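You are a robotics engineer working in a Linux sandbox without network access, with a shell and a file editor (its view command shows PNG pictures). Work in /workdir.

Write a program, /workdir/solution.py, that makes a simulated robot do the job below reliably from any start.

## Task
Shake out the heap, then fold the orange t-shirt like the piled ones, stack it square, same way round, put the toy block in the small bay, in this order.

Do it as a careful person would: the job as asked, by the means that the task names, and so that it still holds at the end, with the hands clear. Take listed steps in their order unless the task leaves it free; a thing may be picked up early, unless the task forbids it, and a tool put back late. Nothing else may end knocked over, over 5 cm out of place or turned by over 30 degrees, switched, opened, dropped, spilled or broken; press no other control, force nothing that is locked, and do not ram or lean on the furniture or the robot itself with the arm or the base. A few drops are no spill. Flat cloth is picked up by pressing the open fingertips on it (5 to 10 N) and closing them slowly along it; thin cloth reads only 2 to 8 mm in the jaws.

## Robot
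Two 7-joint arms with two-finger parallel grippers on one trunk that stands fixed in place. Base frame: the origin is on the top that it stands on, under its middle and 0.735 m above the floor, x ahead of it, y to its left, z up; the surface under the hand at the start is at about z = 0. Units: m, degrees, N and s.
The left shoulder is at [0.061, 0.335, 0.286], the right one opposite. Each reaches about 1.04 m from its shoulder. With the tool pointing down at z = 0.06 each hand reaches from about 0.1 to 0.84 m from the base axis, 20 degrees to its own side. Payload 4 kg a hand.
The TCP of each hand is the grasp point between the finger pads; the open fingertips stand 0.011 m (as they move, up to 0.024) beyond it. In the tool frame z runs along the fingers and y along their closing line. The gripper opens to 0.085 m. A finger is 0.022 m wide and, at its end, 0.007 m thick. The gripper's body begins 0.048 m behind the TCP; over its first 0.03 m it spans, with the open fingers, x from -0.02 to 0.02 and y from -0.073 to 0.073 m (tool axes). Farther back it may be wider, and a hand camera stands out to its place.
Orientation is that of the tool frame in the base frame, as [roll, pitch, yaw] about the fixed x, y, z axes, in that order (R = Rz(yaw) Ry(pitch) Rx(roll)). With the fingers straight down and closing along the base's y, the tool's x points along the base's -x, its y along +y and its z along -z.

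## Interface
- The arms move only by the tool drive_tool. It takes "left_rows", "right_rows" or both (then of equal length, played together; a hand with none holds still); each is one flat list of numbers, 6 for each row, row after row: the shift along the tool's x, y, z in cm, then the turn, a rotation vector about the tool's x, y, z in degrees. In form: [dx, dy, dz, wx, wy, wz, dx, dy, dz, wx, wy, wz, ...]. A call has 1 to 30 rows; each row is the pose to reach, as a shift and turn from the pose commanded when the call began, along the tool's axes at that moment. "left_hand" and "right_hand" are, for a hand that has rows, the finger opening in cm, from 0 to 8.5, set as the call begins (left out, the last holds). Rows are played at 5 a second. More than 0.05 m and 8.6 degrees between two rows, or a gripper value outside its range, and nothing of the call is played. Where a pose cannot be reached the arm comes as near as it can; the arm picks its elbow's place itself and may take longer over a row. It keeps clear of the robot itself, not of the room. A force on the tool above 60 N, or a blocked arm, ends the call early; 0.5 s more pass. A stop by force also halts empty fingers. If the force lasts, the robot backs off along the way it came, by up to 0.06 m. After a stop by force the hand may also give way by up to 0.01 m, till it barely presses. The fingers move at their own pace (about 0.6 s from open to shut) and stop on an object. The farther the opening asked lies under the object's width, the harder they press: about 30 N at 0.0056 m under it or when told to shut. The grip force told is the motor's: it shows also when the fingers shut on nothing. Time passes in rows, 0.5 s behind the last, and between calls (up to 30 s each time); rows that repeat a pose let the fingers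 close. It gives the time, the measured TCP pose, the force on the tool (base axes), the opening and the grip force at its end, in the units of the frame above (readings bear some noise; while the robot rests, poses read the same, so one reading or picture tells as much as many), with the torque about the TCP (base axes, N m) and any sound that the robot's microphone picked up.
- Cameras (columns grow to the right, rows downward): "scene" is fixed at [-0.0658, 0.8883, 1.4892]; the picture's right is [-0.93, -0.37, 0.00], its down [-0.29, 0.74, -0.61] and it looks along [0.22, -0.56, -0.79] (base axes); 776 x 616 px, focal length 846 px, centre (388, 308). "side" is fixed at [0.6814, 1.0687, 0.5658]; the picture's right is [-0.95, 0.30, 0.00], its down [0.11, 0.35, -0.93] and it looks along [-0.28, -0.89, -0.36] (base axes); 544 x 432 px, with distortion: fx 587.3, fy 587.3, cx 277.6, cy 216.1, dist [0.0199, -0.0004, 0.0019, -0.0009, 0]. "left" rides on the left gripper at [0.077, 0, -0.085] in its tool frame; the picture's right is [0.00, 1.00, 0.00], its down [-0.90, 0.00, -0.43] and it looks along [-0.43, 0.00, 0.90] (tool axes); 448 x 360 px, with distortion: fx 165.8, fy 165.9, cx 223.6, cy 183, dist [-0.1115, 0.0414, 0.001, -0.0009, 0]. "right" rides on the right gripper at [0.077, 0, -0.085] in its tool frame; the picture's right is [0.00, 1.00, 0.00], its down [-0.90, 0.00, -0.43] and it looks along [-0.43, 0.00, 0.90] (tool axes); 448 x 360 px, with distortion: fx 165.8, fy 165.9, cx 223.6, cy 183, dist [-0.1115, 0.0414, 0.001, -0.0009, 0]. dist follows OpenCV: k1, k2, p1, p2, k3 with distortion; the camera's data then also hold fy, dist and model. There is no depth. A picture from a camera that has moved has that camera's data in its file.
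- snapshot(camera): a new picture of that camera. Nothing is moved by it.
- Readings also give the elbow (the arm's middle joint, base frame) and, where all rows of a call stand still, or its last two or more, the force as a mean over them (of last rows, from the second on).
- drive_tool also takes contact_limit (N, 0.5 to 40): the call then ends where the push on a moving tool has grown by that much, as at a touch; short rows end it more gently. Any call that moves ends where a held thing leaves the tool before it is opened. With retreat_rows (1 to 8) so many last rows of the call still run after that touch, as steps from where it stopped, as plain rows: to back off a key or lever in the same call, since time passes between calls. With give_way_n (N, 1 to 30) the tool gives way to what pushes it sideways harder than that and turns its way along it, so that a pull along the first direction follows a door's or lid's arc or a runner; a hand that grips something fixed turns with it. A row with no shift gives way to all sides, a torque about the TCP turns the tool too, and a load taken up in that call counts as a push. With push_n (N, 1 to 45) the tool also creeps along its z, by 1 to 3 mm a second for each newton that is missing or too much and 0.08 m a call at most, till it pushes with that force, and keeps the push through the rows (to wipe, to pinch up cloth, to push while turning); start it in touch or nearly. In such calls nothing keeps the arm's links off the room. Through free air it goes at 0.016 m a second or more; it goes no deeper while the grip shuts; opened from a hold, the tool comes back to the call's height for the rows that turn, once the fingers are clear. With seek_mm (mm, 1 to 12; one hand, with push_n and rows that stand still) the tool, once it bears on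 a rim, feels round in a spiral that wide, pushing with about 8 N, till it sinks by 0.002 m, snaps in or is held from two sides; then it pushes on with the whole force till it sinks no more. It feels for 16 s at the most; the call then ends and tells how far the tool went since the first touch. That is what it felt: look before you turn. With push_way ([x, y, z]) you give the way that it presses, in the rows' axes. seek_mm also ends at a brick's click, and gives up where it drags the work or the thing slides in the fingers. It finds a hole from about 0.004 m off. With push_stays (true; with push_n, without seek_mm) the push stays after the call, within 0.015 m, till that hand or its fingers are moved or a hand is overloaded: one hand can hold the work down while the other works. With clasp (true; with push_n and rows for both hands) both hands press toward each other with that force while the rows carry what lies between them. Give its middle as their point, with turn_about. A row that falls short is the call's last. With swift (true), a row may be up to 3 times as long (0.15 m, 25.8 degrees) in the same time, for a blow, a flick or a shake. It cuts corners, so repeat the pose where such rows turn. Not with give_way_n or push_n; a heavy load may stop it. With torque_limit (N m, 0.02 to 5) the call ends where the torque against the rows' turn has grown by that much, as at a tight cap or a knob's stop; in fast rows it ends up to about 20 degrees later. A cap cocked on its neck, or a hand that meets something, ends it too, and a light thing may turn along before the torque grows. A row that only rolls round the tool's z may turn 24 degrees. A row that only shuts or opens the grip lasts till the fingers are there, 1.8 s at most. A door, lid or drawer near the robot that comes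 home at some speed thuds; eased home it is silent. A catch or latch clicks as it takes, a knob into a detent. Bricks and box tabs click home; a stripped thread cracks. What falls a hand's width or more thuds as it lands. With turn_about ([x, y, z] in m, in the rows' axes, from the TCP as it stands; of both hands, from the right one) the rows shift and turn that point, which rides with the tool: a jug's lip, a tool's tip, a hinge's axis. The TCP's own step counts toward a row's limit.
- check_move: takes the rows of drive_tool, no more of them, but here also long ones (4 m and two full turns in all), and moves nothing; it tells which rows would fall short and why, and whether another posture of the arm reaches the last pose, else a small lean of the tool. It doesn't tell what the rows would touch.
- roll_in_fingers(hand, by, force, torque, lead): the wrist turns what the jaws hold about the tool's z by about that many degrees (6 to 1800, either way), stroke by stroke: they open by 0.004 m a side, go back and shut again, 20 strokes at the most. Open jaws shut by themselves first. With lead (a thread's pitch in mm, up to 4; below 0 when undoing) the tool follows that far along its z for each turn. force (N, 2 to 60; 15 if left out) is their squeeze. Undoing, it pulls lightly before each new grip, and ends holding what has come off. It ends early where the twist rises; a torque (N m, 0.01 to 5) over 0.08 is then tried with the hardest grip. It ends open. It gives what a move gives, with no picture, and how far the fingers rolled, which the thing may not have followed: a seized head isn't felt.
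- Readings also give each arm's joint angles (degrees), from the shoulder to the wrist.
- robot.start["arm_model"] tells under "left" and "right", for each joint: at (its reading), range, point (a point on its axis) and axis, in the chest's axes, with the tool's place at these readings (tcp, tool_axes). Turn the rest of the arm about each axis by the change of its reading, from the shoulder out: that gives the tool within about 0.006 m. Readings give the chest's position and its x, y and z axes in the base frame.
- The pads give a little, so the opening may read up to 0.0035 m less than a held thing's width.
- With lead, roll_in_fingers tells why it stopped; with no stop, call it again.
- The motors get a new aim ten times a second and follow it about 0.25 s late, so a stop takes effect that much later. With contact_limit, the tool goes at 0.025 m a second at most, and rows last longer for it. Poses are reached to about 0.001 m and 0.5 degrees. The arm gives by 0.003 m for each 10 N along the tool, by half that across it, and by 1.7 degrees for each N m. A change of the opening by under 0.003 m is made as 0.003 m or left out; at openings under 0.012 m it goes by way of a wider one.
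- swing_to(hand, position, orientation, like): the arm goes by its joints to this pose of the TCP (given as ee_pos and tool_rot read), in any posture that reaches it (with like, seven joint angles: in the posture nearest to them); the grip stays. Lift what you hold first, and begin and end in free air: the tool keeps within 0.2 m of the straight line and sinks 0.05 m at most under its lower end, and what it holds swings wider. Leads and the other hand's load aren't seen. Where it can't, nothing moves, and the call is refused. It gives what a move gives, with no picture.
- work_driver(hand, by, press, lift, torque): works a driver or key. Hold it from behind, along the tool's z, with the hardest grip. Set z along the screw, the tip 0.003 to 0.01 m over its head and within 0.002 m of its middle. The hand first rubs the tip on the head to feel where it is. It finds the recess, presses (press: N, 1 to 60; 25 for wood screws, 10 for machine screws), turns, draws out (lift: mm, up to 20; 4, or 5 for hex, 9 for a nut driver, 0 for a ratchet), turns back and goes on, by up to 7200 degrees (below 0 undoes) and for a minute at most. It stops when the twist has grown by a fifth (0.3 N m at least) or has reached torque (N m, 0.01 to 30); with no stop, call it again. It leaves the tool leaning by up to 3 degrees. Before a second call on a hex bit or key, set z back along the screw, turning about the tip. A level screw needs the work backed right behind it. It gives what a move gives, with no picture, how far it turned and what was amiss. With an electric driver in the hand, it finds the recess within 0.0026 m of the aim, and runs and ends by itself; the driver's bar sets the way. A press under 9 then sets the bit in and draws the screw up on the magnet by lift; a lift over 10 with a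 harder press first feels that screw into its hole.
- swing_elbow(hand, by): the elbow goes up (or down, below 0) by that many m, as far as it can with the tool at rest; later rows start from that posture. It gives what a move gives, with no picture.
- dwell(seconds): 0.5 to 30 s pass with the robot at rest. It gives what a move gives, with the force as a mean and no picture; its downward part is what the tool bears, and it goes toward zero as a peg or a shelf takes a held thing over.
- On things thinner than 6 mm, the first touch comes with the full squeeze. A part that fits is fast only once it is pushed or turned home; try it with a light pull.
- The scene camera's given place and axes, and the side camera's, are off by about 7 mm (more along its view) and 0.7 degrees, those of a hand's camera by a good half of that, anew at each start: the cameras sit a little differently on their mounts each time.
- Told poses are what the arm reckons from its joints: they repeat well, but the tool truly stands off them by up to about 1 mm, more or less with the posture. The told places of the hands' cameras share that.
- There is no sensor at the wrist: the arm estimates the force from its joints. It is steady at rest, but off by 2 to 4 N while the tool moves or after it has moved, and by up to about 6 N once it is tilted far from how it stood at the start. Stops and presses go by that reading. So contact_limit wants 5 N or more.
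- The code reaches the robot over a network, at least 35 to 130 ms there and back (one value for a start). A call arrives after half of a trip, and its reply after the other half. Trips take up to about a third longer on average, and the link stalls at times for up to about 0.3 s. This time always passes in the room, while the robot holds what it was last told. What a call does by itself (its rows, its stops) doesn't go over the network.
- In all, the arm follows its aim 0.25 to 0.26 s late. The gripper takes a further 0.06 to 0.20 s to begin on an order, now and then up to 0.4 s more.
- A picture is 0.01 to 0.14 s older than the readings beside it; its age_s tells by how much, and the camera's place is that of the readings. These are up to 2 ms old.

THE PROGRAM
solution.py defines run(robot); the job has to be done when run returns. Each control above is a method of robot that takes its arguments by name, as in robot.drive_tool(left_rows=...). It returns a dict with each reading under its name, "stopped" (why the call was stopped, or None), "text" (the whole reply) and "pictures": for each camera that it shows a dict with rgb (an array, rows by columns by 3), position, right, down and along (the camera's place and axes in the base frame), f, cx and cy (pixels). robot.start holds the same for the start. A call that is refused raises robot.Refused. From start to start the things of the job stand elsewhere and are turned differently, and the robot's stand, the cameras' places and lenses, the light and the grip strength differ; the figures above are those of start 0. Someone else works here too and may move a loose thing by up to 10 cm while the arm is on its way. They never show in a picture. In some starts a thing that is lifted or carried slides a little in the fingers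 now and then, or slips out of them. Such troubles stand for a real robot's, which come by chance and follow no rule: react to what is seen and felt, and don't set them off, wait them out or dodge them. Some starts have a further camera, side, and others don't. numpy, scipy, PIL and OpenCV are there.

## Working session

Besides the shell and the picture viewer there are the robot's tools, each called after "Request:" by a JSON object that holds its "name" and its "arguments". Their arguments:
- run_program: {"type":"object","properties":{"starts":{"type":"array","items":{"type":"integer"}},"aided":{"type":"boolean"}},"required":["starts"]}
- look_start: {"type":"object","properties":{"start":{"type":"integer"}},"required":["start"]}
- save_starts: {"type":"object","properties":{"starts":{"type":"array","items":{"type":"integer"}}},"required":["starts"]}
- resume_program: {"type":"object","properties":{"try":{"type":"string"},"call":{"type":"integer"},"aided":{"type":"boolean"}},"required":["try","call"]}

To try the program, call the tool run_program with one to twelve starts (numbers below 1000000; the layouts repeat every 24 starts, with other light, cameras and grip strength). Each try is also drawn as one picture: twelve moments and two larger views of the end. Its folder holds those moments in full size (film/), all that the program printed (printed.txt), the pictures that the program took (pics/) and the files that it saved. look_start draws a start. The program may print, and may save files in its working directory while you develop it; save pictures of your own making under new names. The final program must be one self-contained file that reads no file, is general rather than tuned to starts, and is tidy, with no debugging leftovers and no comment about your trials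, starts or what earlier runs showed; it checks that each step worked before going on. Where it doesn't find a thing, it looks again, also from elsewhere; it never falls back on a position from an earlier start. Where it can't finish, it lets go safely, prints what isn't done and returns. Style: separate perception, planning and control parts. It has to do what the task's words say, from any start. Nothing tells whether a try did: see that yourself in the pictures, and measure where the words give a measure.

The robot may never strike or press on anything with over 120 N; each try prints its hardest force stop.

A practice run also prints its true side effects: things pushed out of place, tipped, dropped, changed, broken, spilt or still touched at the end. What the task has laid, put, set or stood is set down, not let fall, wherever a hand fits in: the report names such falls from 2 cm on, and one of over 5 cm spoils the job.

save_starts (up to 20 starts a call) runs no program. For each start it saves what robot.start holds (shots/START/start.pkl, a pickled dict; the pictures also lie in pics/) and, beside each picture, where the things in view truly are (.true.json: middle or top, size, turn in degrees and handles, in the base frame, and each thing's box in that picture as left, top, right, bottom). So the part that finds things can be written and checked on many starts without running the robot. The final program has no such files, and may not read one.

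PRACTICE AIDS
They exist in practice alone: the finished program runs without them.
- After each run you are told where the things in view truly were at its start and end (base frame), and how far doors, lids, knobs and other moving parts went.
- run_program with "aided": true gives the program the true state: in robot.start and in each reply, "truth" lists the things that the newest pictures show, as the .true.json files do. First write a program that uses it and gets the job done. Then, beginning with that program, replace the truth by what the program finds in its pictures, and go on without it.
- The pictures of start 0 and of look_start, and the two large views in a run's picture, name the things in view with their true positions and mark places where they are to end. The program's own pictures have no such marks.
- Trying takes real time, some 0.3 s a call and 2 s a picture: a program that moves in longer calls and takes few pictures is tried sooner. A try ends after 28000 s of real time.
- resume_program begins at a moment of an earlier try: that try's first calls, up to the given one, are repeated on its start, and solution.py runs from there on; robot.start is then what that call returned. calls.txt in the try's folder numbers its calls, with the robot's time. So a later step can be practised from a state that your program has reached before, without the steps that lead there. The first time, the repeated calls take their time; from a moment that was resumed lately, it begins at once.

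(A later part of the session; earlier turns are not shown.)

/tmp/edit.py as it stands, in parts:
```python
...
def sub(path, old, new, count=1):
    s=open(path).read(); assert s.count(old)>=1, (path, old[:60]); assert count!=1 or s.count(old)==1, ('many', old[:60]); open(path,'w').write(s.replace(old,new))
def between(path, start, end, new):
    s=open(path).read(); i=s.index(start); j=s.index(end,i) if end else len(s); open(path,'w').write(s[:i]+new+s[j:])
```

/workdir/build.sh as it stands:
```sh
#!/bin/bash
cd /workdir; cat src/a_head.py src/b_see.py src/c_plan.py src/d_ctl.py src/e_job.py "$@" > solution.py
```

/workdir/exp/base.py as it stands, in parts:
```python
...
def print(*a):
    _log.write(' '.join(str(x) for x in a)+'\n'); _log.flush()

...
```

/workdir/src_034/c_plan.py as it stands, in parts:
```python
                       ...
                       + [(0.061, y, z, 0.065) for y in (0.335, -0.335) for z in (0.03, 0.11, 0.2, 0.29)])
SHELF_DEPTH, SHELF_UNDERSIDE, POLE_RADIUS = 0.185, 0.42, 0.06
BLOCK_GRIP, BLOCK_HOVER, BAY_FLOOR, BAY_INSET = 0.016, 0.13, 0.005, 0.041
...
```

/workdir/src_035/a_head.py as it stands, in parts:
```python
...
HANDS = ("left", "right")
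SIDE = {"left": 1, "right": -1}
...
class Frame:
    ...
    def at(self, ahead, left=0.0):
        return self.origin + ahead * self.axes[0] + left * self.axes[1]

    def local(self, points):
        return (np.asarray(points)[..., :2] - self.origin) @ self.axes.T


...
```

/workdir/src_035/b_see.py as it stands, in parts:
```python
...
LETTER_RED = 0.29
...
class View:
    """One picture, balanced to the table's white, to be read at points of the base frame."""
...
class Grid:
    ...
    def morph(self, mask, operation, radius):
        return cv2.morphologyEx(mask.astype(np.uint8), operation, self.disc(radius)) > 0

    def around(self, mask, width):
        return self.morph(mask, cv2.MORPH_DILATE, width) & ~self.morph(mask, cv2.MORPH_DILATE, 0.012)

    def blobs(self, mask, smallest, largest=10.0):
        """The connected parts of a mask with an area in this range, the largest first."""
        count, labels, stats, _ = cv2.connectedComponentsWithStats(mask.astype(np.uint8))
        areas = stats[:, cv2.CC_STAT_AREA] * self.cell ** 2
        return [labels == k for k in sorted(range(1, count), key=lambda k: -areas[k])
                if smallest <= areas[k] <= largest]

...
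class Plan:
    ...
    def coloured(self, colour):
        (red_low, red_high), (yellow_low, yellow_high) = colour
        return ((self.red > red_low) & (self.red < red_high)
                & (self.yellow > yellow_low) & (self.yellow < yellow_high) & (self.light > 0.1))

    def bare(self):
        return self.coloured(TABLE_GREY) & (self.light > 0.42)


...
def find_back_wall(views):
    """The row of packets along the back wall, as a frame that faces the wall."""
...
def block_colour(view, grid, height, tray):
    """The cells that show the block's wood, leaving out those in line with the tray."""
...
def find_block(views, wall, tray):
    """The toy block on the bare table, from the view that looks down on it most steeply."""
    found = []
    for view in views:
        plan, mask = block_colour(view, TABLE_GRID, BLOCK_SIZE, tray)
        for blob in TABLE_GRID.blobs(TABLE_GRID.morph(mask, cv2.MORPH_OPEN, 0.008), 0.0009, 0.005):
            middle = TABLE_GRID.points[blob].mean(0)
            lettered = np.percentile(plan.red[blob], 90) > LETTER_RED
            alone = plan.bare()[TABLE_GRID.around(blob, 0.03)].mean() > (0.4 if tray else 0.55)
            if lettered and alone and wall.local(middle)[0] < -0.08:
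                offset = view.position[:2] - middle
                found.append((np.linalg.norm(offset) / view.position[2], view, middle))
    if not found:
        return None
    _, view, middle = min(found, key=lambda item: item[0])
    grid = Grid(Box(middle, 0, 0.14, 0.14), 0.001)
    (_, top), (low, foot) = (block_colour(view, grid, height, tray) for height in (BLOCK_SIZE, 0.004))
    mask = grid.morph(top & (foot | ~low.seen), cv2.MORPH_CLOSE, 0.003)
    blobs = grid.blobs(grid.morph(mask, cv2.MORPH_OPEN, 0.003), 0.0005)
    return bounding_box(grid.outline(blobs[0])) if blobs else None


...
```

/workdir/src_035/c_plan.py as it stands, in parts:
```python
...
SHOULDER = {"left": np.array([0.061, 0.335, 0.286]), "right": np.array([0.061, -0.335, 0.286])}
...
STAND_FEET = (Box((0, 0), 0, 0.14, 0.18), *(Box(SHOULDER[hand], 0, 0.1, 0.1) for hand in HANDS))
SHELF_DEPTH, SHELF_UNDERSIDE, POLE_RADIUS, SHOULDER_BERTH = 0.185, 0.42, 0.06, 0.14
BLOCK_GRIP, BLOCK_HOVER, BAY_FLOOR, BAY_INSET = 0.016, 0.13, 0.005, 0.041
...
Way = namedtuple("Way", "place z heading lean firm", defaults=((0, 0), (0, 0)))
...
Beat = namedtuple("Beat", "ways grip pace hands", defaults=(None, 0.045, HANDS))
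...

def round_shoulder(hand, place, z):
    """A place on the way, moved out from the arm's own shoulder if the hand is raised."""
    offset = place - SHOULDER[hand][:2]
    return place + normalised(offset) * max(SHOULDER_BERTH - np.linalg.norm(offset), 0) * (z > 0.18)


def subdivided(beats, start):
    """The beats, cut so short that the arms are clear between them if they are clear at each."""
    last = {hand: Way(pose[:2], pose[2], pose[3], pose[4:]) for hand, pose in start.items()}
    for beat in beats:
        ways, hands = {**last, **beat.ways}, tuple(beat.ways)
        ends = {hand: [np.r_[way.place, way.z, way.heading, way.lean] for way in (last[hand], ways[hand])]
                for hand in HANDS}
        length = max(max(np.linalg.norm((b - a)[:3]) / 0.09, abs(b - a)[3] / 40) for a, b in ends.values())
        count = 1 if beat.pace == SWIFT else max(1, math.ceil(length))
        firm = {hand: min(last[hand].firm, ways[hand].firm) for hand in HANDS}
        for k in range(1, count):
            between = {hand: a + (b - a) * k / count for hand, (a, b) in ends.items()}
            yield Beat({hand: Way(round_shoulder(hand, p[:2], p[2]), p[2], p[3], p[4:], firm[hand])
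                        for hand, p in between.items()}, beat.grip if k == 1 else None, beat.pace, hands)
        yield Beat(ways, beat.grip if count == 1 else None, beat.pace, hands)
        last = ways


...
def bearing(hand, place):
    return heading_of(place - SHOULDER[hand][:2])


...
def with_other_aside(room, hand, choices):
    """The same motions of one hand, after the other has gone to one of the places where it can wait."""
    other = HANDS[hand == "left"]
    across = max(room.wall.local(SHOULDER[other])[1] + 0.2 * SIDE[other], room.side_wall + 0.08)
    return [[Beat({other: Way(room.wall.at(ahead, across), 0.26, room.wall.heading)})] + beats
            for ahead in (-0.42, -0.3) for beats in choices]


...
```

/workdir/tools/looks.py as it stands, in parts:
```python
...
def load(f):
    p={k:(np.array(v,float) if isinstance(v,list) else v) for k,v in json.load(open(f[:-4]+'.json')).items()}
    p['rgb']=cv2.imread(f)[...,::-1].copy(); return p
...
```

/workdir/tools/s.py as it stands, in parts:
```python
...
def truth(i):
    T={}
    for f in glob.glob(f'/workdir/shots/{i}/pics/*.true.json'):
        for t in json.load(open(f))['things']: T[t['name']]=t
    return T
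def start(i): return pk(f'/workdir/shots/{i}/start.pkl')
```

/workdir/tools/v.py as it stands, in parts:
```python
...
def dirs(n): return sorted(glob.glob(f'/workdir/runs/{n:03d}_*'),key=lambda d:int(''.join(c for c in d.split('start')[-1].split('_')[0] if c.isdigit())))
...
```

View /workdir/out/a.png

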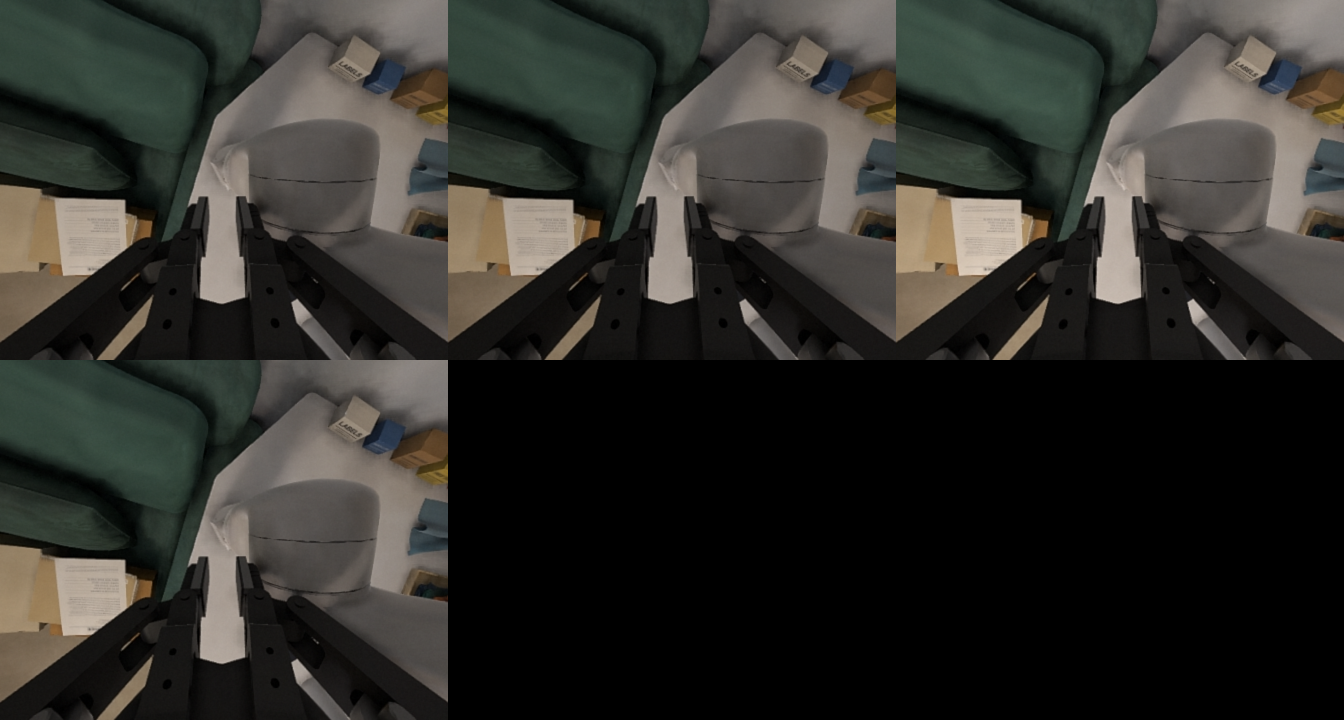

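```bash
cd /workdir && python - <<'EOF'
import glob,json,cv2,numpy as np
fs=[f for f in sorted(glob.glob('/workdir/runs/035_start6055/pics/*_right.png')) if int(f.split('/')[-1][:3])>130]
fs=[f for f in fs if f.split('/')[-1][:3] not in ('190','213','235')]
ims=[]
for f in fs:
    j=json.load(open(f[:-4]+'.json')); print(f.split('/')[-1], j['position'], j['along'], j['right']); im=cv2.imread(f); cv2.putText(im,f.split('/')[-1],(5,15),0,.5,(0,255,255)); ims.append(im)
while len(ims)%3: ims.append(np.zeros_like(ims[0]))
cv2.imwrite('/workdir/out/a.png',np.vstack([np.hstack(ims[i:i+3]) for i in range(0,len(ims),3)]))
EOF
cat tools/mock2.py | head -80
```

```text
135_right.png [0.5593, -0.2948, 0.4088] [-0.328, 0.2751, -0.9038] [-0.6354, -0.7722, -0.0044]
145_right.png [0.4372, 0.2019, 0.2357] [-0.0935, 0.6168, -0.7816] [-0.4917, -0.7112, -0.5024]
167_right.png [0.449, 0.0796, 0.3005] [-0.1366, 0.5966, -0.7908] [-0.7086, -0.6167, -0.3429]
247_right.png [0.022, 0.1146, 0.243] [0.4021, 0.344, -0.8485] [-0.0809, 0.9364, 0.3414]
251_right.png [0.0923, 0.1175, 0.2601] [-0.1618, 0.0744, -0.984] [0.4146, 0.91, 0.0006]
266_right.png [0.2826, 0.0042, 0.2489] [-0.357, 0.2377, -0.9034] [-0.5497, -0.8354, -0.0026]
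269_right.png [0.3542, 0.0297, 0.2539] [-0.4062, -0.1366, -0.9035] [0.3186, -0.9479, 0.0001]
282_right.png [0.4546, -0.4188, 0.3083] [-0.3237, 0.2862, -0.9018] [-0.6599, -0.7514, -0.0015]
"""Kinematic stand-in with crude pictures: catches logic errors before a real try."""
from tools.s import *
from scipy.spatial.transform import Rotation as Rot
import runpy
HN=('left','right')
def fr(o,h):
    h=np.radians(h); A=np.array([[np.cos(h),np.sin(h)],[-np.sin(h),np.cos(h)]]); return lambda P: np.array(o[:2])+np.array(P,float)@A
def rect(l,w,c=0): return [(c+l/2,w/2),(c+l/2,-w/2),(c-l/2,-w/2),(c-l/2,w/2)]
def sym(P): return P+[(a,-b) for a,b in P[::-1]]
class Refused(Exception): pass
class Mock:
    Refused=Refused
    def __init__(s,i):
        s.start=start(i); s.T=truth(i); s.start['truth']=list(s.T.values()); s.t=0; s.stage=0; s.held=False; s.i=i
        s.pose={h:(np.array(s.start[h+'_ee_pos']),Rot.from_euler('xyz',s.start[h+'_tool_rot'],degrees=True).as_matrix()) for h in HN}; s.w=dict.fromkeys(HN,0.085)
        S=mod(); s.wall=S.find_back_wall([S.View(p,0.085 if n in HN else None) for n,p in s.start['pictures'].items()])
        sh=s.T['orange t-shirt']; n=np.array(sh['neck'])-sh['centre']
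        s.cloth=fr(sh['centre'],np.degrees(np.arctan2(n[1],n[0])))([(.086,-.096),(.129,-.019),(.08,.05),(0,.08),(-.092,.08),(-.09,0),(-.06,-.07)]); s.cz=0.005
        s.block=np.array(s.T['toy block']['centre'][:2]); s.byaw=s.T['toy block']['yaw']; s.rows=0
    def reply(s):
        r=dict(s.start); r['time_s']=round(s.t,1); r['text']=''; r['stopped']=None
        for h in HN:
            sh=np.array([.061,.335*(1 if h=='left' else -1),.286]); r[h+'_elbow']=sh+(0,0,.4); r[h+'_joint angles']=[0,30,0,80,0,80,0]
        for h in HN: r[h+'_ee_pos']=s.pose[h][0].round(4); r[h+'_tool_rot']=Rot.from_matrix(s.pose[h][1]).as_euler('xyz',degrees=True); r[h+"_grip_width"]=s.w[h]; r[h+"_gripper_force"]=20
        return r
    def snapshot(s,camera):
        p=dict(s.start['pictures'][camera])
        if camera in HN:
            t,R=s.pose[camera]; p.update(position=t+R@[.077,0,-.085],right=R@[0,1,0],down=R@[-.9027,0,-.4302],along=R@[-.4302,0,.9027])
            v,u=np.indices((360,448)); K=np.array([[p['f'],0,p['cx']],[0,p['fy'],p['cy']],[0,0,1]])
            xy=cv2.undistortPoints(np.c_[u.ravel(),v.ravel()].astype(float)[:,None],K,np.array(p['dist']))[:,0]
            d=p['along']+xy[:,:1]*p['right']+xy[:,1:]*p['down']; im=np.full((360*448,3),170,np.uint8)
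            te=s.T['folded teal t-shirt']; P=fr(te['centre'],te['yaw']+90)
            polys=[(P(rect(.36,.25,-.031)),.018,(120,105,80)),(P(rect(.205,.172)),.04,(45,80,77)),(P(rect(.01,.07,.06)),.047,(38,68,66)),*[(fr(s.block,s.byaw)(rect(.04,.04)),z,(160,112,85)) for z in (.004,.022,.04)],(s.cloth,s.cz,(140,80,43))]+[(q,.005,(105,60,32)) for q in getattr(s,'lines',[])]
            for k,c in enumerate([(110,45,42),(150,130,60),(50,85,64),(50,72,98)]): polys.append((fr(s.wall.origin,s.wall.heading)(np.array(rect(.05,.06))+(0,.1*k-.15)),.03,c))
            for poly,z,c in polys:
                k=(z-p['position'][2])/np.minimum(d[:,2],-1e-3); X=p['position'][:2]+k[:,None]*d[:,:2]
                m=np.zeros((1200,2000),np.uint8); cv2.fillPoly(m,[np.rint((poly[:,::-1]+(1,.2))*1000).astype(np.int32)],1)
                I=np.rint((X+(.2,1))*1000).astype(int); ok=(I>=0).all(1)&(I<(1200,2000)).all(1); ok[ok]=m[I[ok,0],I[ok,1]]>0; im[ok]=c
            p['rgb']=im.reshape(360,448,3)
        r=s.reply(); r['pictures']={camera:p}; return r
    def tips(s): return [s.pose[h][0]+.024*s.pose[h][1][:,2] for h in HN]
    def release(s):
        a,b=s.tips(); d=a-b; h=np.degrees(np.arctan2(d[1],d[0]))-90; s.stage+=1
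        if s.stage==1:
            s.F=fr(fr((a+b)/2,h)([(.287,-.028)])[0],h-4); s.cloth=s.F(sym([(0,.157),(-.21,.157),(-.25,.235),(-.285,.23)])); s.lines=[s.F([(-.18,k*.07),(-.177,k*.07),(-.212,k*.15),(-.215,k*.15)]) for k in (1,-1)]
        if s.stage==2: F0=s.F; s.F=lambda P: F0(np.array(P,float)-(.04,0)); s.lines=[]; s.cloth=s.F(sym([(0,.157),(-.27,.157),(-.28,.21),(-.33,.24),(-.38,.16),(-.426,.055)]))
        if s.stage==3: s.cloth=s.F([(0,.09),(-.41,.09),(-.426,.05),(-.426,-.055),(-.38,-.16),(-.33,-.24),(-.28,-.21),(-.27,-.157),(0,-.157)])
        if s.stage==4: s.cloth=s.F(sym([(0,.09),(-.405,.09),(-.426,.055)])); s.cz=.008
        if s.stage==5: s.cloth=s.F(sym([(-.21,.09),(-.41,.09),(-.425,.055)])); s.cz=.015
        if s.stage==6: s.cloth=fr((a+b)/2,h)(rect(.21,.18,.08)); s.cz=.06
    def drive_tool(s,left_rows=None,right_rows=None,swift=False,left_hand=None,right_hand=None,**kw):
        rows={h:np.array(r).reshape(-1,6) for h,r in (('left',left_rows),('right',right_rows)) if r is not None}
        g=dict(left=left_hand,right=right_hand)
        if s.held=='cloth' and sum(bool(g[h]) for h in HN)==1 and not getattr(s,'half',0): s.half=1
        elif s.held and any(g[h] for h in HN):
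            s.half=0
            if s.held=='cloth': s.release()
            else: s.block=s.tips()[HN.index(s.held)][:2]
            s.held=False
        for h in HN:
            if g[h] is not None: s.w[h]=max(g[h]/100,0.003)
        for h,t in zip(HN,s.tips()):
            if g[h] is not None and np.linalg.norm(t[:2]-s.block)<0.02 and t[2]<.04 and g[h]<4: s.held=h; s.w[h]=0.039
        if left_hand==0 and right_hand==0: s.held='cloth'
        for h,r in rows.items():
            assert 1<=len(r)<=30; s.rows+=len(r)/2
            r=np.r_[np.zeros((1,6)),r]; k=3 if swift else 1
            assert np.linalg.norm(np.diff(r[:,:3],axis=0),axis=1).max()<5*k,'step'
            q=Rot.from_rotvec(r[:,3:],degrees=True); assert np.degrees((q[:-1].inv()*q[1:]).magnitude()).max()<8.6*k,'turn'
            p,R=s.pose[h]; s.pose[h]=(p+R@r[-1,:3]/100,R@q[-1].as_matrix())
        s.t+=0.3+0.2*len(r); return s.reply()
    def check_move(s,**k): return dict(text='every row is in reach')
    def dwell(s,seconds): s.t+=seconds; return s.reply()
    def swing_elbow(s,**k): return s.reply()
    def swing_to(s,**k): return s.reply()
def go(k,path='/workdir/solution.py'):
    d=f'/tmp/mock_start{k}'; os.makedirs(d,exist_ok=True); os.chdir(d)
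    m=Mock(k%24); runpy.run_path(path)['run'](m); os.chdir('/workdir'); return m
if __name__=='__main__':
```

View /workdir/out/a.png

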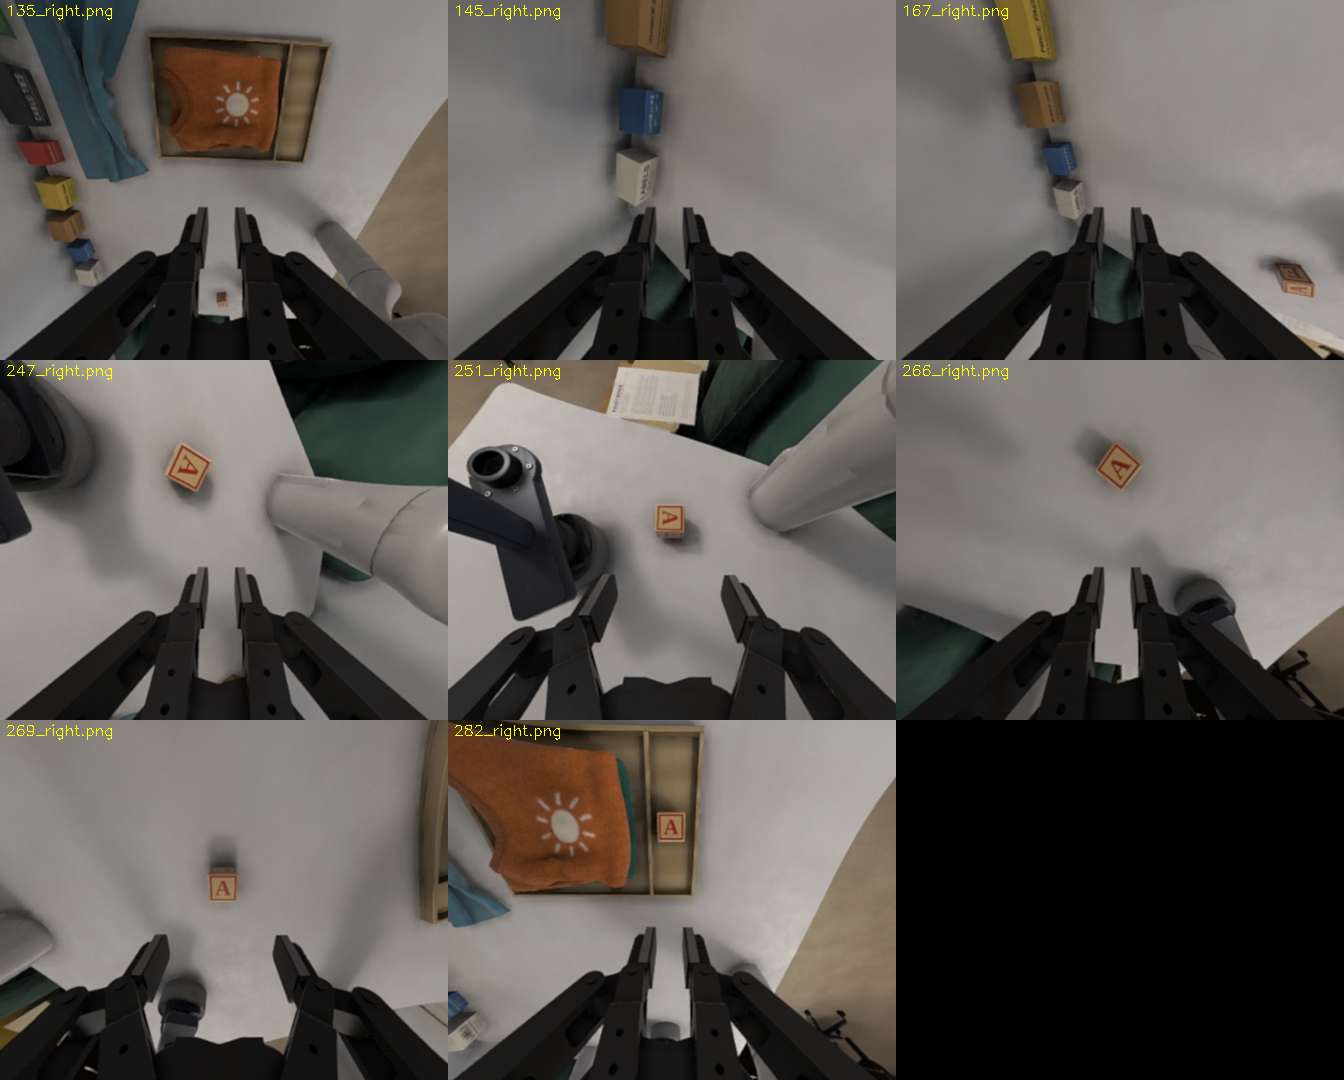

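```bash
cd /workdir && cat > tools/blockfind.py <<'EOF'
"""python -m tools.blockfind DIR..: replays the survey's search for the block on a run's pictures"""
from tools.s import *
S=mod()
def load(f):
    p={k:(np.array(v,float) if isinstance(v,list) else v) for k,v in json.load(open(f[:-4]+'.json')).items()}
    p['rgb']=cv2.imread(f)[...,::-1].copy(); return p
def views(d):
    fs=sorted(glob.glob(d+'/pics/*.png')); first=[f for f in fs if '/000_' in f]; rest=[f for f in fs if '/000_' not in f][:2]
    return [(os.path.basename(f),S.View(load(f),(0.0853 if f in first else 0.02) if f.endswith(('left.png','right.png')) else None)) for f in first+rest]
def candidates(V,wall):
    out=[]
    for name,view in V:
        plan,mask=S.block_colour(view,S.TABLE_GRID,S.BLOCK_SIZE,None); G=S.TABLE_GRID
        for blob in G.blobs(G.morph(mask,cv2.MORPH_OPEN,0.008),0.0009,0.005):
            m=G.points[blob].mean(0); red=np.percentile(plan.red[blob],90); alone=plan.bare()[G.around(blob,0.03)].mean()
            if red>S.LETTER_RED and alone>0.4 and wall.local(m)[0]<-0.08:
                out.append((name,m,blob.sum()*16e-6,red,np.percentile(plan.red[blob],10),alone,plan.coloured(S.ORANGE)[G.around(blob,0.03)].mean(),np.linalg.norm(view.position[:2]-m)/view.position[2]))
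    return out
if __name__=='__main__':
  for d in sys.argv[1:]:
    V=views(d); wall=S.find_back_wall([v for _,v in V]); print(d,'wall',wall.origin,wall.heading)
    for c in candidates(V,wall): print('  ',c[0],c[1].round(3),'area %.4f red90 %.2f red10 %.2f alone %.2f orange %.2f slant %.2f'%c[2:])
    b=S.find_block([v for _,v in V],wall,None); print('  ->',None if b is None else (b.origin,b.length,b.width))
EOF
python -m tools.blockfind runs/035_start6055 runs/033_start5575 runs/034_start*7[0-9][0-9] 2>&1 | head -60
```

```text
runs/035_start6055 wall [0.71545998 0.18036419] 44.82467673710561
   000_right.png [0.532 0.237] area 0.0013 red90 0.53 red10 0.38 alone 0.45 orange 0.35 slant 1.31
   000_scene.png [0.376 0.13 ] area 0.0019 red90 0.57 red10 0.45 alone 0.45 orange 0.45 slant 1.48
   000_scene.png [0.022 0.162] area 0.0013 red90 0.45 red10 0.17 alone 0.42 orange 0.00 slant 1.45
   000_side.png [0.002 0.183] area 0.0035 red90 0.35 red10 0.18 alone 1.00 orange 0.00 slant 1.51
   012_left.png [0.52  0.199] area 0.0046 red90 0.54 red10 0.39 alone 0.49 orange 0.40 slant 0.59
   013_right.png [0.469 0.241] area 0.0040 red90 0.53 red10 0.35 alone 0.62 orange 0.32 slant 0.74
  -> (array([0.4695282 , 0.25221738]), 0.06892304122447968, 0.04215383902192116)
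runs/033_start5575 wall [0.72114422 0.16478623] 45.63356611997527
   000_right.png [0.552 0.104] area 0.0010 red90 0.54 red10 0.35 alone 0.44 orange 0.48 slant 1.05
   000_scene.png [0.007 0.153] area 0.0023 red90 0.37 red10 0.16 alone 0.99 orange 0.00 slant 0.66
   000_scene.png [0.382 0.136] area 0.0022 red90 0.56 red10 0.48 alone 0.43 orange 0.52 slant 0.89
   000_side.png [0.028 0.169] area 0.0010 red90 0.42 red10 0.19 alone 0.65 orange 0.00 slant 1.91
   012_right.png [0.476 0.227] area 0.0032 red90 0.53 red10 0.35 alone 0.60 orange 0.34 slant 0.70
  -> (array([0.0128862, 0.1446   ]), 0.03711872547864914, 0.038460373878479004)
runs/034_start5761 wall [ 0.88176066 -0.04938694] 0.4066186212703822
   000_left.png [0.375 0.415] area 0.0014 red90 0.44 red10 0.19 alone 1.00 orange 0.00 slant 0.27
   000_right.png [0.368 0.39 ] area 0.0026 red90 0.34 red10 0.21 alone 1.00 orange 0.00 slant 1.11
   000_scene.png [0.363 0.407] area 0.0018 red90 0.43 red10 0.17 alone 1.00 orange 0.00 slant 0.53
   000_side.png [0.391 0.436] area 0.0032 red90 0.33 red10 0.18 alone 1.00 orange 0.00 slant 1.06
   000_side.png [0.633 0.276] area 0.0017 red90 0.56 red10 0.46 alone 0.46 orange 0.50 slant 1.11
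   010_left.png [0.375 0.413] area 0.0019 red90 0.30 red10 0.17 alone 1.00 orange 0.00 slant 0.48
   011_right.png [0.754 0.278] area 0.0042 red90 0.53 red10 0.35 alone 0.57 orange 0.37 slant 0.79
   011_right.png [0.38  0.406] area 0.0024 red90 0.32 red10 0.20 alone 1.00 orange 0.00 slant 1.05
  -> (array([0.37383673, 0.41950268]), 0.03874600678682327, 0.03335980325937271)
runs/034_start5788 wall [ 0.87695752 -0.00708986] -0.4930462780989209
   000_left.png [0.379 0.432] area 0.0016 red90 0.38 red10 0.20 alone 1.00 orange 0.00 slant 0.32
   000_right.png [0.366 0.413] area 0.0026 red90 0.36 red10 0.21 alone 1.00 orange 0.00 slant 1.04
   000_scene.png [0.385 0.431] area 0.0018 red90 0.55 red10 0.15 alone 1.00 orange 0.00 slant 0.43
   000_side.png [0.394 0.459] area 0.0035 red90 0.36 red10 0.17 alone 1.00 orange 0.00 slant 1.47
   012_left.png [0.39  0.439] area 0.0018 red90 0.32 red10 0.16 alone 1.00 orange 0.00 slant 0.45
   013_right.png [0.772 0.241] area 0.0036 red90 0.53 red10 0.35 alone 0.46 orange 0.33 slant 0.74
  -> (array([0.37951961, 0.4371177 ]), 0.03532988578081131, 0.037565965205430984)
```

```bash
cd /workdir && cat > /tmp/bstat.py <<'EOF'
import sys; sys.path.insert(0,'/workdir')
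from tools.blockfind import *
from multiprocessing import Pool
def one(d):
    try:
        n=int(d.split('start')[-1]); T=truth(n%24); b=np.array(T['toy block']['centre'][:2]); V=views(d)
        if len(V)<5: return None
        wall=S.find_back_wall([v for _,v in V]); C=candidates(V,wall); f=S.find_block([v for _,v in V],wall,None)
        return d,[(np.linalg.norm(c[1]-b),)+c[2:] for c in C], None if f is None else np.linalg.norm(f.origin-b)
    except Exception as e: return None
D=[d for r in range(18,36) for d in dirs(r)]
with Pool(4) as p: R=[r for r in p.map(one,D) if r]
import pickle; pickle.dump(R,open('/tmp/bstat.pkl','wb'))
A=np.array([c for r in R for c in r[1]]); real=A[:,0]<0.07
print(len(R),'runs')
for nm,M in (('real',A[real]),('false',A[~real]),('false&alone',A[~real&(A[:,4]>0.55)])):
    print(nm,len(M))
    for k,l in ((2,'red90'),(3,'red10'),(4,'alone'),(5,'orange')): print('  ',l,np.percentile(M[:,k],(0,1,5,50,95,99,100)).round(2))
print([(r[0][-14:],None if r[2] is None else round(r[2],3)) for r in R if r[2] is None or r[2]>0.02])
EOF
nproc; time python /tmp/bstat.py
```

```text
2
192 runs
real 720
   red90 [0.29 0.29 0.31 0.38 0.56 0.66 0.79]
   red10 [0.13 0.14 0.15 0.18 0.22 0.22 0.23]
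   alone [0.42 0.65 0.94 1.   1.   1.   1.  ]
   orange [0.   0.   0.   0.   0.   0.   0.01]
false 581
   red90 [0.29 0.29 0.3  0.54 0.57 0.58 0.62]
   red10 [0.13 0.14 0.2  0.39 0.48 0.5  0.52]
   alone [0.4  0.4  0.41 0.51 0.69 0.78 0.89]
   orange [0.   0.   0.   0.4  0.51 0.54 0.56]
false&alone 171
   red90 [0.29 0.29 0.29 0.54 0.56 0.57 0.59]
   red10 [0.13 0.14 0.15 0.36 0.44 0.45 0.46]
   alone [0.55 0.55 0.56 0.6  0.78 0.84 0.89]
   orange [0.   0.   0.   0.33 0.39 0.41 0.41]
[('/019_start2023', None), ('/022_start2464', np.float64(0.428)), ('/029_start4351', np.float64(0.448)), ('/029_start4439', np.float64(0.022)), ('/030_start4809', np.float64(0.423)), ('/031_start4975', np.float64(0.466)), ('/035_start6055', np.float64(0.461))]
real	0m51.373s
user	1m32.850s
sys	0m6.887s
```

```bash
cd /workdir && cat > /tmp/wait.py <<'EOF'
import sys; sys.path.insert(0,'/workdir')
from tools.s import *
S=mod(('a_head','b_see','c_plan'))
for i in range(24):
    st=start(i); wall=S.find_back_wall([S.View(p,0.085 if n in S.HANDS else None) for n,p in st['pictures'].items()]); row=''
    for h in S.HANDS:
        sh=wall.local(S.SHOULDER[h])
        for a in (-0.42,-0.3):
            p=wall.at(a,sh[1]+0.2*S.SIDE[h]); row+=' %s r%.2f b%4.0f'%(h[0],np.linalg.norm(p-S.SHOULDER[h][:2]),S.bearing(h,p))
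    print('%2d wall %4.0f'%(i,wall.heading),row,'block',truth(i)['toy block']['centre'][:2])
EOF
python /tmp/wait.py
```

```text
 0 wall   -0  l r0.45 b  26 l r0.56 b  21 r r0.44 b -27 r r0.55 b -21 block [0.347, 0.271]
 1 wall   -1  l r0.45 b  26 l r0.56 b  20 r r0.44 b -28 r r0.55 b -23 block [0.369, 0.419]
 2 wall    0  l r0.39 b  31 l r0.50 b  24 r r0.39 b -30 r r0.50 b -23 block [0.301, 0.299]
 3 wall   -1  l r0.45 b  26 l r0.56 b  20 r r0.44 b -28 r r0.55 b -22 block [0.388, 0.463]
 4 wall   -0  l r0.45 b  26 l r0.56 b  21 r r0.44 b -27 r r0.55 b -21 block [0.382, 0.432]
 5 wall   -1  l r0.45 b  25 l r0.56 b  20 r r0.44 b -29 r r0.54 b -23 block [0.37, 0.342]
 6 wall    1  l r0.44 b  28 l r0.55 b  22 r r0.45 b -26 r r0.56 b -20 block [0.385, 0.291]
 7 wall   45  l r0.21 b 156 l r0.20 b 122 r r0.44 b  18 r r0.55 b  24 block [0.02, 0.149]
 8 wall   -1  l r0.42 b  27 l r0.53 b  21 r r0.40 b -31 r r0.51 b -24 block [0.314, 0.282]
 9 wall    0  l r0.44 b  27 l r0.55 b  22 r r0.45 b -26 r r0.56 b -21 block [0.356, 0.425]
10 wall    0  l r0.44 b  27 l r0.55 b  22 r r0.44 b -27 r r0.55 b -21 block [0.363, 0.556]
11 wall    1  l r0.44 b  28 l r0.55 b  22 r r0.45 b -26 r r0.56 b -20 block [0.382, 0.447]
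12 wall   -4  l r0.45 b  23 l r0.56 b  17 r r0.40 b -34 r r0.51 b -27 block [0.383, 0.411]
13 wall    0  l r0.45 b  27 l r0.56 b  21 r r0.45 b -26 r r0.56 b -21 block [0.389, 0.256]
14 wall    4  l r0.37 b  37 l r0.47 b  29 r r0.41 b -25 r r0.52 b -19 block [0.313, 0.389]
15 wall   -2  l r0.46 b  24 l r0.58 b  18 r r0.45 b -29 r r0.56 b -23 block [0.385, 0.367]
16 wall   -0  l r0.44 b  27 l r0.55 b  21 r r0.44 b -27 r r0.55 b -22 block [0.373, 0.562]
17 wall    2  l r0.38 b  34 l r0.49 b  26 r r0.40 b -28 r r0.51 b -21 block [0.336, 0.238]
18 wall    1  l r0.43 b  28 l r0.54 b  22 r r0.44 b -27 r r0.54 b -21 block [0.35, 0.317]
19 wall   -1  l r0.40 b  29 l r0.51 b  22 r r0.40 b -31 r r0.51 b -24 block [0.312, 0.286]
20 wall    0  l r0.45 b  27 l r0.56 b  21 r r0.46 b -25 r r0.57 b -20 block [0.387, 0.272]
21 wall    0  l r0.44 b  27 l r0.55 b  21 r r0.44 b -27 r r0.55 b -21 block [0.359, 0.4]
22 wall    1  l r0.44 b  28 l r0.55 b  22 r r0.44 b -26 r r0.55 b -21 block [0.38, 0.27]
23 wall    2  l r0.39 b  33 l r0.49 b  26 r r0.40 b -28 r r0.51 b -21 block [0.302, 0.579]
```

```bash
cd /workdir && cat > /tmp/e36.py <<'EOF'
exec(open('/tmp/edit.py').read())
B, C, E = 'src/b_see.py', 'src/c_plan.py', 'src/e_job.py'
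sub(B, '''            lettered = np.percentile(plan.red[blob], 90) > LETTER_RED
''', '''            wood, letter = np.percentile(plan.red[blob], (10, 90))
''')
sub(B, '''            if lettered and alone and wall.local(middle)[0] < -0.08:
''', '''            if wood < LETTER_RED < letter and alone and wall.local(middle)[0] < -0.08:
''')
sub(B, '''    """The toy block on the bare table, from the view that looks down on it most steeply."""''',
 '''    """The toy block, plain wood with a red letter on the bare table, from the view that sees it most steeply."""''')
between(C, 'def round_shoulder(', 'def subdivided(', '')
sub(C, '''            yield Beat({hand: Way(round_shoulder(hand, p[:2], p[2]), p[2], p[3], p[4:], firm[hand])
                        for hand, p in between.items()}, beat.grip if k == 1 else None, beat.pace, hands)
''', '''            yield Beat({hand: Way(p[:2], p[2], p[3], p[4:], firm[hand]) for hand, p in between.items()},
                       beat.grip if k == 1 else None, beat.pace, hands)
''')
sub(C, '''SHELF_DEPTH, SHELF_UNDERSIDE, POLE_RADIUS, SHOULDER_BERTH = 0.185, 0.42, 0.06, 0.14''', '''SHELF_DEPTH, SHELF_UNDERSIDE, POLE_RADIUS = 0.185, 0.42, 0.06''')
sub(C, '''    """The same motions of one hand, after the other has gone to one of the places where it can wait."""
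    other = HANDS[hand == "left"]
    across = max(room.wall.local(SHOULDER[other])[1] + 0.2 * SIDE[other], room.side_wall + 0.08)
    return [[Beat({other: Way(room.wall.at(ahead, across), 0.26, room.wall.heading)})] + beats
            for ahead in (-0.42, -0.3) for beats in choices]
''', '''    """The same motions of one hand, after the other has gone to wait somewhere in front of its own shoulder."""
    other = HANDS[hand == "left"]
    shoulder = room.wall.local(SHOULDER[other])[1]
    outside, inside = max(shoulder + 0.2 * SIDE[other], room.side_wall + 0.08), shoulder - 0.17 * SIDE[other]
    places = [room.wall.at(ahead, across) for across in (outside, inside) for ahead in (-0.42, -0.3)]
    places = sorted(places, key=lambda place: place[0] < SHOULDER[other][0] + 0.05)[:2]
    return [[Beat({other: Way(place, 0.26, room.wall.heading)})] + beats for place in places for beats in choices]
''')
EOF
cat /tmp/edit.py; python /tmp/e36.py && grep -n "subdivided" -A3 src/c_plan.py | head -20; sed -n 196,222p src/c_plan.py; python /tmp/bstat.py
```

```text
import re
def sub(path, old, new, count=1):
    s=open(path).read(); assert s.count(old)>=1, (path, old[:60]); assert count!=1 or s.count(old)==1, ('many', old[:60]); open(path,'w').write(s.replace(old,new))
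def between(path, start, end, new):
    s=open(path).read(); i=s.index(start); j=s.index(end,i) if end else len(s); open(path,'w').write(s[:i]+new+s[j:])
203:def subdivided(beats, start):
204-    """The beats, cut so short that the arms are clear between them if they are clear at each."""
205-    last = {hand: Way(pose[:2], pose[2], pose[3], pose[4:]) for hand, pose in start.items()}
206-    for beat in beats:
--
228:        beats = list(subdivided(beats, start))
229-        cost, worst, poses = choose_leans(room, {hand: [beat.ways[hand] for beat in beats] for hand in HANDS}, start)
230-        motion = [beat._replace(ways={hand: poses[hand][k] for hand in HANDS}) for k, beat in enumerate(beats)]
231-        results.append((cost + 2 * (rank % equals) + 25 * (rank // equals) ** 2, worst, motion))
        results.append((sum(own.values()) + meeting.sum(), worst,
                        {hand: poses[hand][every, chain[hand]] for hand in HANDS}))
        if meeting.sum() == 0:
            break
    return min(results, key=lambda result: result[0])


def subdivided(beats, start):
    """The beats, cut so short that the arms are clear between them if they are clear at each."""
    last = {hand: Way(pose[:2], pose[2], pose[3], pose[4:]) for hand, pose in start.items()}
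    for beat in beats:
        ways, hands = {**last, **beat.ways}, tuple(beat.ways)
        ends = {hand: [np.r_[way.place, way.z, way.heading, way.lean] for way in (last[hand], ways[hand])]
                for hand in HANDS}
        length = max(max(np.linalg.norm((b - a)[:3]) / 0.09, abs(b - a)[3] / 40) for a, b in ends.values())
        count = 1 if beat.pace == SWIFT else max(1, math.ceil(length))
        firm = {hand: min(last[hand].firm, ways[hand].firm) for hand in HANDS}
        for k in range(1, count):
            between = {hand: a + (b - a) * k / count for hand, (a, b) in ends.items()}
            yield Beat({hand: Way(p[:2], p[2], p[3], p[4:], firm[hand]) for hand, p in between.items()},
                       beat.grip if k == 1 else None, beat.pace, hands)
        yield Beat(ways, beat.grip if count == 1 else None, beat.pace, hands)
        last = ways


def plan_motions(room, choices, start, equals):
    """Of several lists of beats, those that are clear, the best first, with a pose in the place of each way.
192 runs
real 720
   red90 [0.29 0.29 0.31 0.38 0.56 0.66 0.79]
   red10 [0.13 0.14 0.15 0.18 0.22 0.22 0.23]
   alone [0.42 0.65 0.94 1.   1.   1.   1.  ]
   orange [0.   0.   0.   0.   0.   0.   0.01]
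false 581
   red90 [0.29 0.29 0.3  0.54 0.57 0.58 0.62]
   red10 [0.13 0.14 0.2  0.39 0.48 0.5  0.52]
   alone [0.4  0.4  0.41 0.51 0.69 0.78 0.89]
   orange [0.   0.   0.   0.4  0.51 0.54 0.56]
false&alone 171
   red90 [0.29 0.29 0.29 0.54 0.56 0.57 0.59]
   red10 [0.13 0.14 0.15 0.36 0.44 0.45 0.46]
   alone [0.55 0.55 0.56 0.6  0.78 0.84 0.89]
   orange [0.   0.   0.   0.33 0.39 0.41 0.41]
[('/019_start2023', None), ('/029_start4439', np.float64(0.022)), ('/030_start4809', np.float64(0.423)), ('/031_start4975', np.float64(0.021))]
```

```bash
cd /workdir && python -m tools.blockfind runs/030_start4809 runs/019_start2023; python - <<'EOF'
import pickle,numpy as np
R=pickle.load(open('/tmp/bstat.pkl','rb'))
for d,C,_ in R:
    for c in C:
        if c[0]>0.07 and c[3]<0.33 and c[4]>0.5: print(d[-14:],int(d.split('start')[-1])%24,np.round(c,3))
EOF
grep -n "= survey\|stays\|SETBACK" runs/030_start4809/log.txt | cut -c1-260
```

```text
runs/030_start4809 wall [ 0.88222387 -0.0643987 ] 0.8187438272566866
   000_left.png [0.358 0.412] area 0.0017 red90 0.37 red10 0.17 alone 1.00 orange 0.00 slant 0.41
   000_right.png [0.723 0.344] area 0.0010 red90 0.53 red10 0.37 alone 0.46 orange 0.38 slant 1.70
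   000_scene.png [0.625 0.173] area 0.0043 red90 0.54 red10 0.44 alone 0.46 orange 0.47 slant 0.40
   000_scene.png [0.717 0.192] area 0.0039 red90 0.51 red10 0.21 alone 0.58 orange 0.31 slant 0.37
   000_scene.png [0.357 0.411] area 0.0017 red90 0.42 red10 0.15 alone 0.98 orange 0.00 slant 0.41
   000_side.png [0.359 0.444] area 0.0025 red90 0.48 red10 0.18 alone 1.00 orange 0.00 slant 0.91
   000_side.png [0.584 0.217] area 0.0014 red90 0.55 red10 0.44 alone 0.43 orange 0.51 slant 1.40
   000_side.png [0.579 0.324] area 0.0013 red90 0.56 red10 0.35 alone 0.53 orange 0.41 slant 1.20
   014_right.png [0.706 0.277] area 0.0037 red90 0.54 red10 0.36 alone 0.60 orange 0.35 slant 0.74
   014_right.png [0.362 0.406] area 0.0024 red90 0.31 red10 0.20 alone 1.00 orange 0.00 slant 1.08
   014_right.png [0.588 0.185] area 0.0020 red90 0.54 red10 0.42 alone 0.41 orange 0.48 slant 0.43
  -> (array([0.70469517, 0.18592022]), 0.1489790827035904, 0.09651602059602737)
runs/019_start2023 wall [0.72531241 0.16315053] 45.30709941772141
   000_left.png [0.462 0.112] area 0.0044 red90 0.56 red10 0.47 alone 0.44 orange 0.52 slant 0.35
   000_right.png [0.493 0.235] area 0.0048 red90 0.55 red10 0.34 alone 0.41 orange 0.40 slant 0.94
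   000_scene.png [0.375 0.113] area 0.0011 red90 0.59 red10 0.45 alone 0.71 orange 0.17 slant 0.99
   000_scene.png [0.033 0.134] area 0.0010 red90 0.41 red10 0.17 alone 0.54 orange 0.00 slant 0.87
   000_side.png [0.023 0.133] area 0.0012 red90 0.36 red10 0.22 alone 0.81 orange 0.00 slant 0.60
   013_right.png [0.039 0.136] area 0.0023 red90 0.29 red10 0.19 alone 1.00 orange 0.00 slant 1.17
  -> None
/018_start1774 22 [0.219 0.002 0.293 0.144 0.753 0.    0.707]
/018_start1957 13 [0.256 0.002 0.569 0.318 0.51  0.39  1.525]
/018_start1995 3 [0.448 0.004 0.435 0.179 0.656 0.268 0.317]
/019_start2131 19 [0.434 0.002 0.291 0.236 0.885 0.    1.261]
/019_start2131 19 [5.060e-01 1.000e-03 5.310e-01 3.120e-01 5.240e-01 4.260e-01 1.379e+00]
/019_start2158 22 [0.298 0.003 0.563 0.296 0.552 0.386 1.911]
/022_start2362 10 [0.185 0.001 0.295 0.131 0.763 0.    0.7  ]
/022_start2557 13 [0.214 0.003 0.293 0.154 0.74  0.    0.643]
/022_start2557 13 [0.42  0.003 0.537 0.319 0.614 0.307 1.556]
/023_start2599 7 [0.165 0.002 0.296 0.145 0.821 0.    0.835]
/023_start2639 23 [0.515 0.001 0.535 0.253 0.573 0.257 0.592]
/023_start2696 8 [0.46  0.001 0.549 0.32  0.566 0.275 0.622]
/023_start2817 9 [0.392 0.003 0.525 0.324 0.643 0.317 1.357]
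/023_start2817 9 [2.31e-01 1.00e-03 5.48e-01 3.28e-01 5.36e-01 4.11e-01 1.26e+00]
/024_start2887 7 [0.422 0.002 0.545 0.276 0.516 0.342 0.685]
/024_start2887 7 [0.583 0.002 0.624 0.162 0.536 0.    1.375]
/024_start2935 7 [0.165 0.002 0.302 0.203 0.755 0.007 0.841]
/024_start3010 10 [0.177 0.002 0.292 0.221 0.665 0.    0.603]
/024_start3040 16 [0.196 0.003 0.298 0.136 0.749 0.    0.646]
/024_start3060 12 [0.228 0.003 0.295 0.135 0.779 0.    0.704]
/024_start3089 17 [0.338 0.005 0.298 0.26  0.509 0.    0.572]
/024_start3149 5 [0.209 0.003 0.296 0.229 0.691 0.    0.595]
/024_start3149 5 [0.323 0.002 0.549 0.304 0.544 0.381 1.595]
/025_start3173 5 [0.223 0.004 0.293 0.15  0.786 0.    0.62 ]
/025_start3376 16 [0.298 0.003 0.558 0.296 0.557 0.372 2.746]
/025_start3400 16 [0.511 0.004 0.301 0.175 0.87  0.    1.348]
/025_start3448 16 [0.199 0.002 0.3   0.239 0.611 0.    0.554]
/026_start3485 5 [0.472 0.005 0.548 0.249 0.557 0.25  0.437]
/026_start3533 5 [0.226 0.003 0.303 0.169 0.765 0.    0.689]
/026_start3557 5 [3.580e-01 1.000e-03 5.260e-01 3.180e-01 5.340e-01 3.910e-01 1.819e+00]
/026_start3609 9 [0.187 0.001 0.302 0.143 0.67  0.003 0.676]
/027_start3775 7 [0.128 0.004 0.452 0.233 0.581 0.    3.173]
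/027_start3795 3 [0.453 0.003 0.537 0.324 0.538 0.378 0.774]
/027_start3928 16 [0.192 0.002 0.295 0.198 0.66  0.    0.583]
/027_start4014 6 [0.358 0.002 0.296 0.145 0.786 0.    1.291]
/028_start4079 23 [0.681 0.001 0.295 0.152 0.503 0.    0.745]
/028_start4292 20 [0.325 0.001 0.301 0.236 0.564 0.    0.635]
/029_start4323 3 [0.176 0.002 0.303 0.144 0.722 0.    0.621]
/029_start4408 16 [0.349 0.001 0.525 0.289 0.524 0.045 0.811]
/029_start4444 4 [0.406 0.002 0.348 0.188 0.586 0.203 0.749]
/030_start4659 3 [0.194 0.002 0.295 0.204 0.674 0.    0.613]
/030_start4696 16 [0.215 0.004 0.298 0.201 0.69  0.    0.554]
/030_start4696 16 [0.501 0.003 0.536 0.319 0.606 0.294 1.421]
/030_start4738 10 [0.204 0.003 0.299 0.175 0.757 0.    0.654]
/030_start4809 9 [0.43  0.004 0.515 0.213 0.578 0.305 0.37 ]
/031_start4898 2 [0.459 0.003 0.525 0.325 0.574 0.327 0.825]
/031_start4950 6 [0.229 0.003 0.297 0.163 0.75  0.    0.676]
/031_start5082 18 [0.23  0.002 0.291 0.141 0.775 0.    0.715]
/031_start5159 23 [1.105e+00 1.000e-03 5.450e-01 1.350e-01 5.100e-01 0.000e+00 1.462e+00]
/032_start5237 5 [0.499 0.003 0.548 0.324 0.529 0.339 0.752]
/032_start5471 23 [0.183 0.001 0.295 0.158 0.705 0.    0.721]
/034_start5864 8 [0.409 0.003 0.295 0.182 0.527 0.    1.123]
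/034_start5991 15 [0.211 0.004 0.292 0.186 0.777 0.    0.646]
/035_start6125 5 [0.213 0.003 0.298 0.205 0.718 0.    0.596]
/035_start6152 8 [0.367 0.004 0.537 0.326 0.617 0.331 1.01 ]
/035_start6228 12 [0.177 0.002 0.295 0.149 0.721 0.    0.703]
/035_start6228 12 [2.840e-01 2.000e-03 5.460e-01 3.230e-01 5.110e-01 4.100e-01 2.379e+00]
/035_start6279 15 [0.213 0.003 0.299 0.166 0.776 0.    0.693]
/035_start6308 20 [0.481 0.005 0.297 0.238 0.809 0.    1.143]
/035_start6308 20 [0.225 0.002 0.544 0.323 0.516 0.422 1.801]
50:= survey None cal [ 5.404 -1.433  2.299] [-0.288 -0.816  6.591] wall [ 0.879 -0.057] 0.6 side -0.534 block [0.705 0.186] 66.3 0.149 x 0.097 pile [ 0.41  -0.363] 0.1 0.208 x 0.171 tray [ 0.383 -0.366] 178.6 0.357 x 0.246 laid [0.55  0.203] 36.0 pile true [ 0
472:= stays False [0.705 0.186] 66.3 0.149 x 0.097 -> [0.355 0.41 ] 11.3 0.038 x 0.037 true [0.356, 0.425, 0.02] -79.0
492:= stays True [0.355 0.41 ] 11.3 0.038 x 0.037 -> [0.355 0.423] 12.3 0.040 x 0.040 true [0.356, 0.425, 0.02] -79.0
506:= stays True [0.355 0.423] 12.3 0.040 x 0.040 -> [0.356 0.424] 11.3 0.041 x 0.038 true [0.356, 0.425, 0.02] -79.0
```

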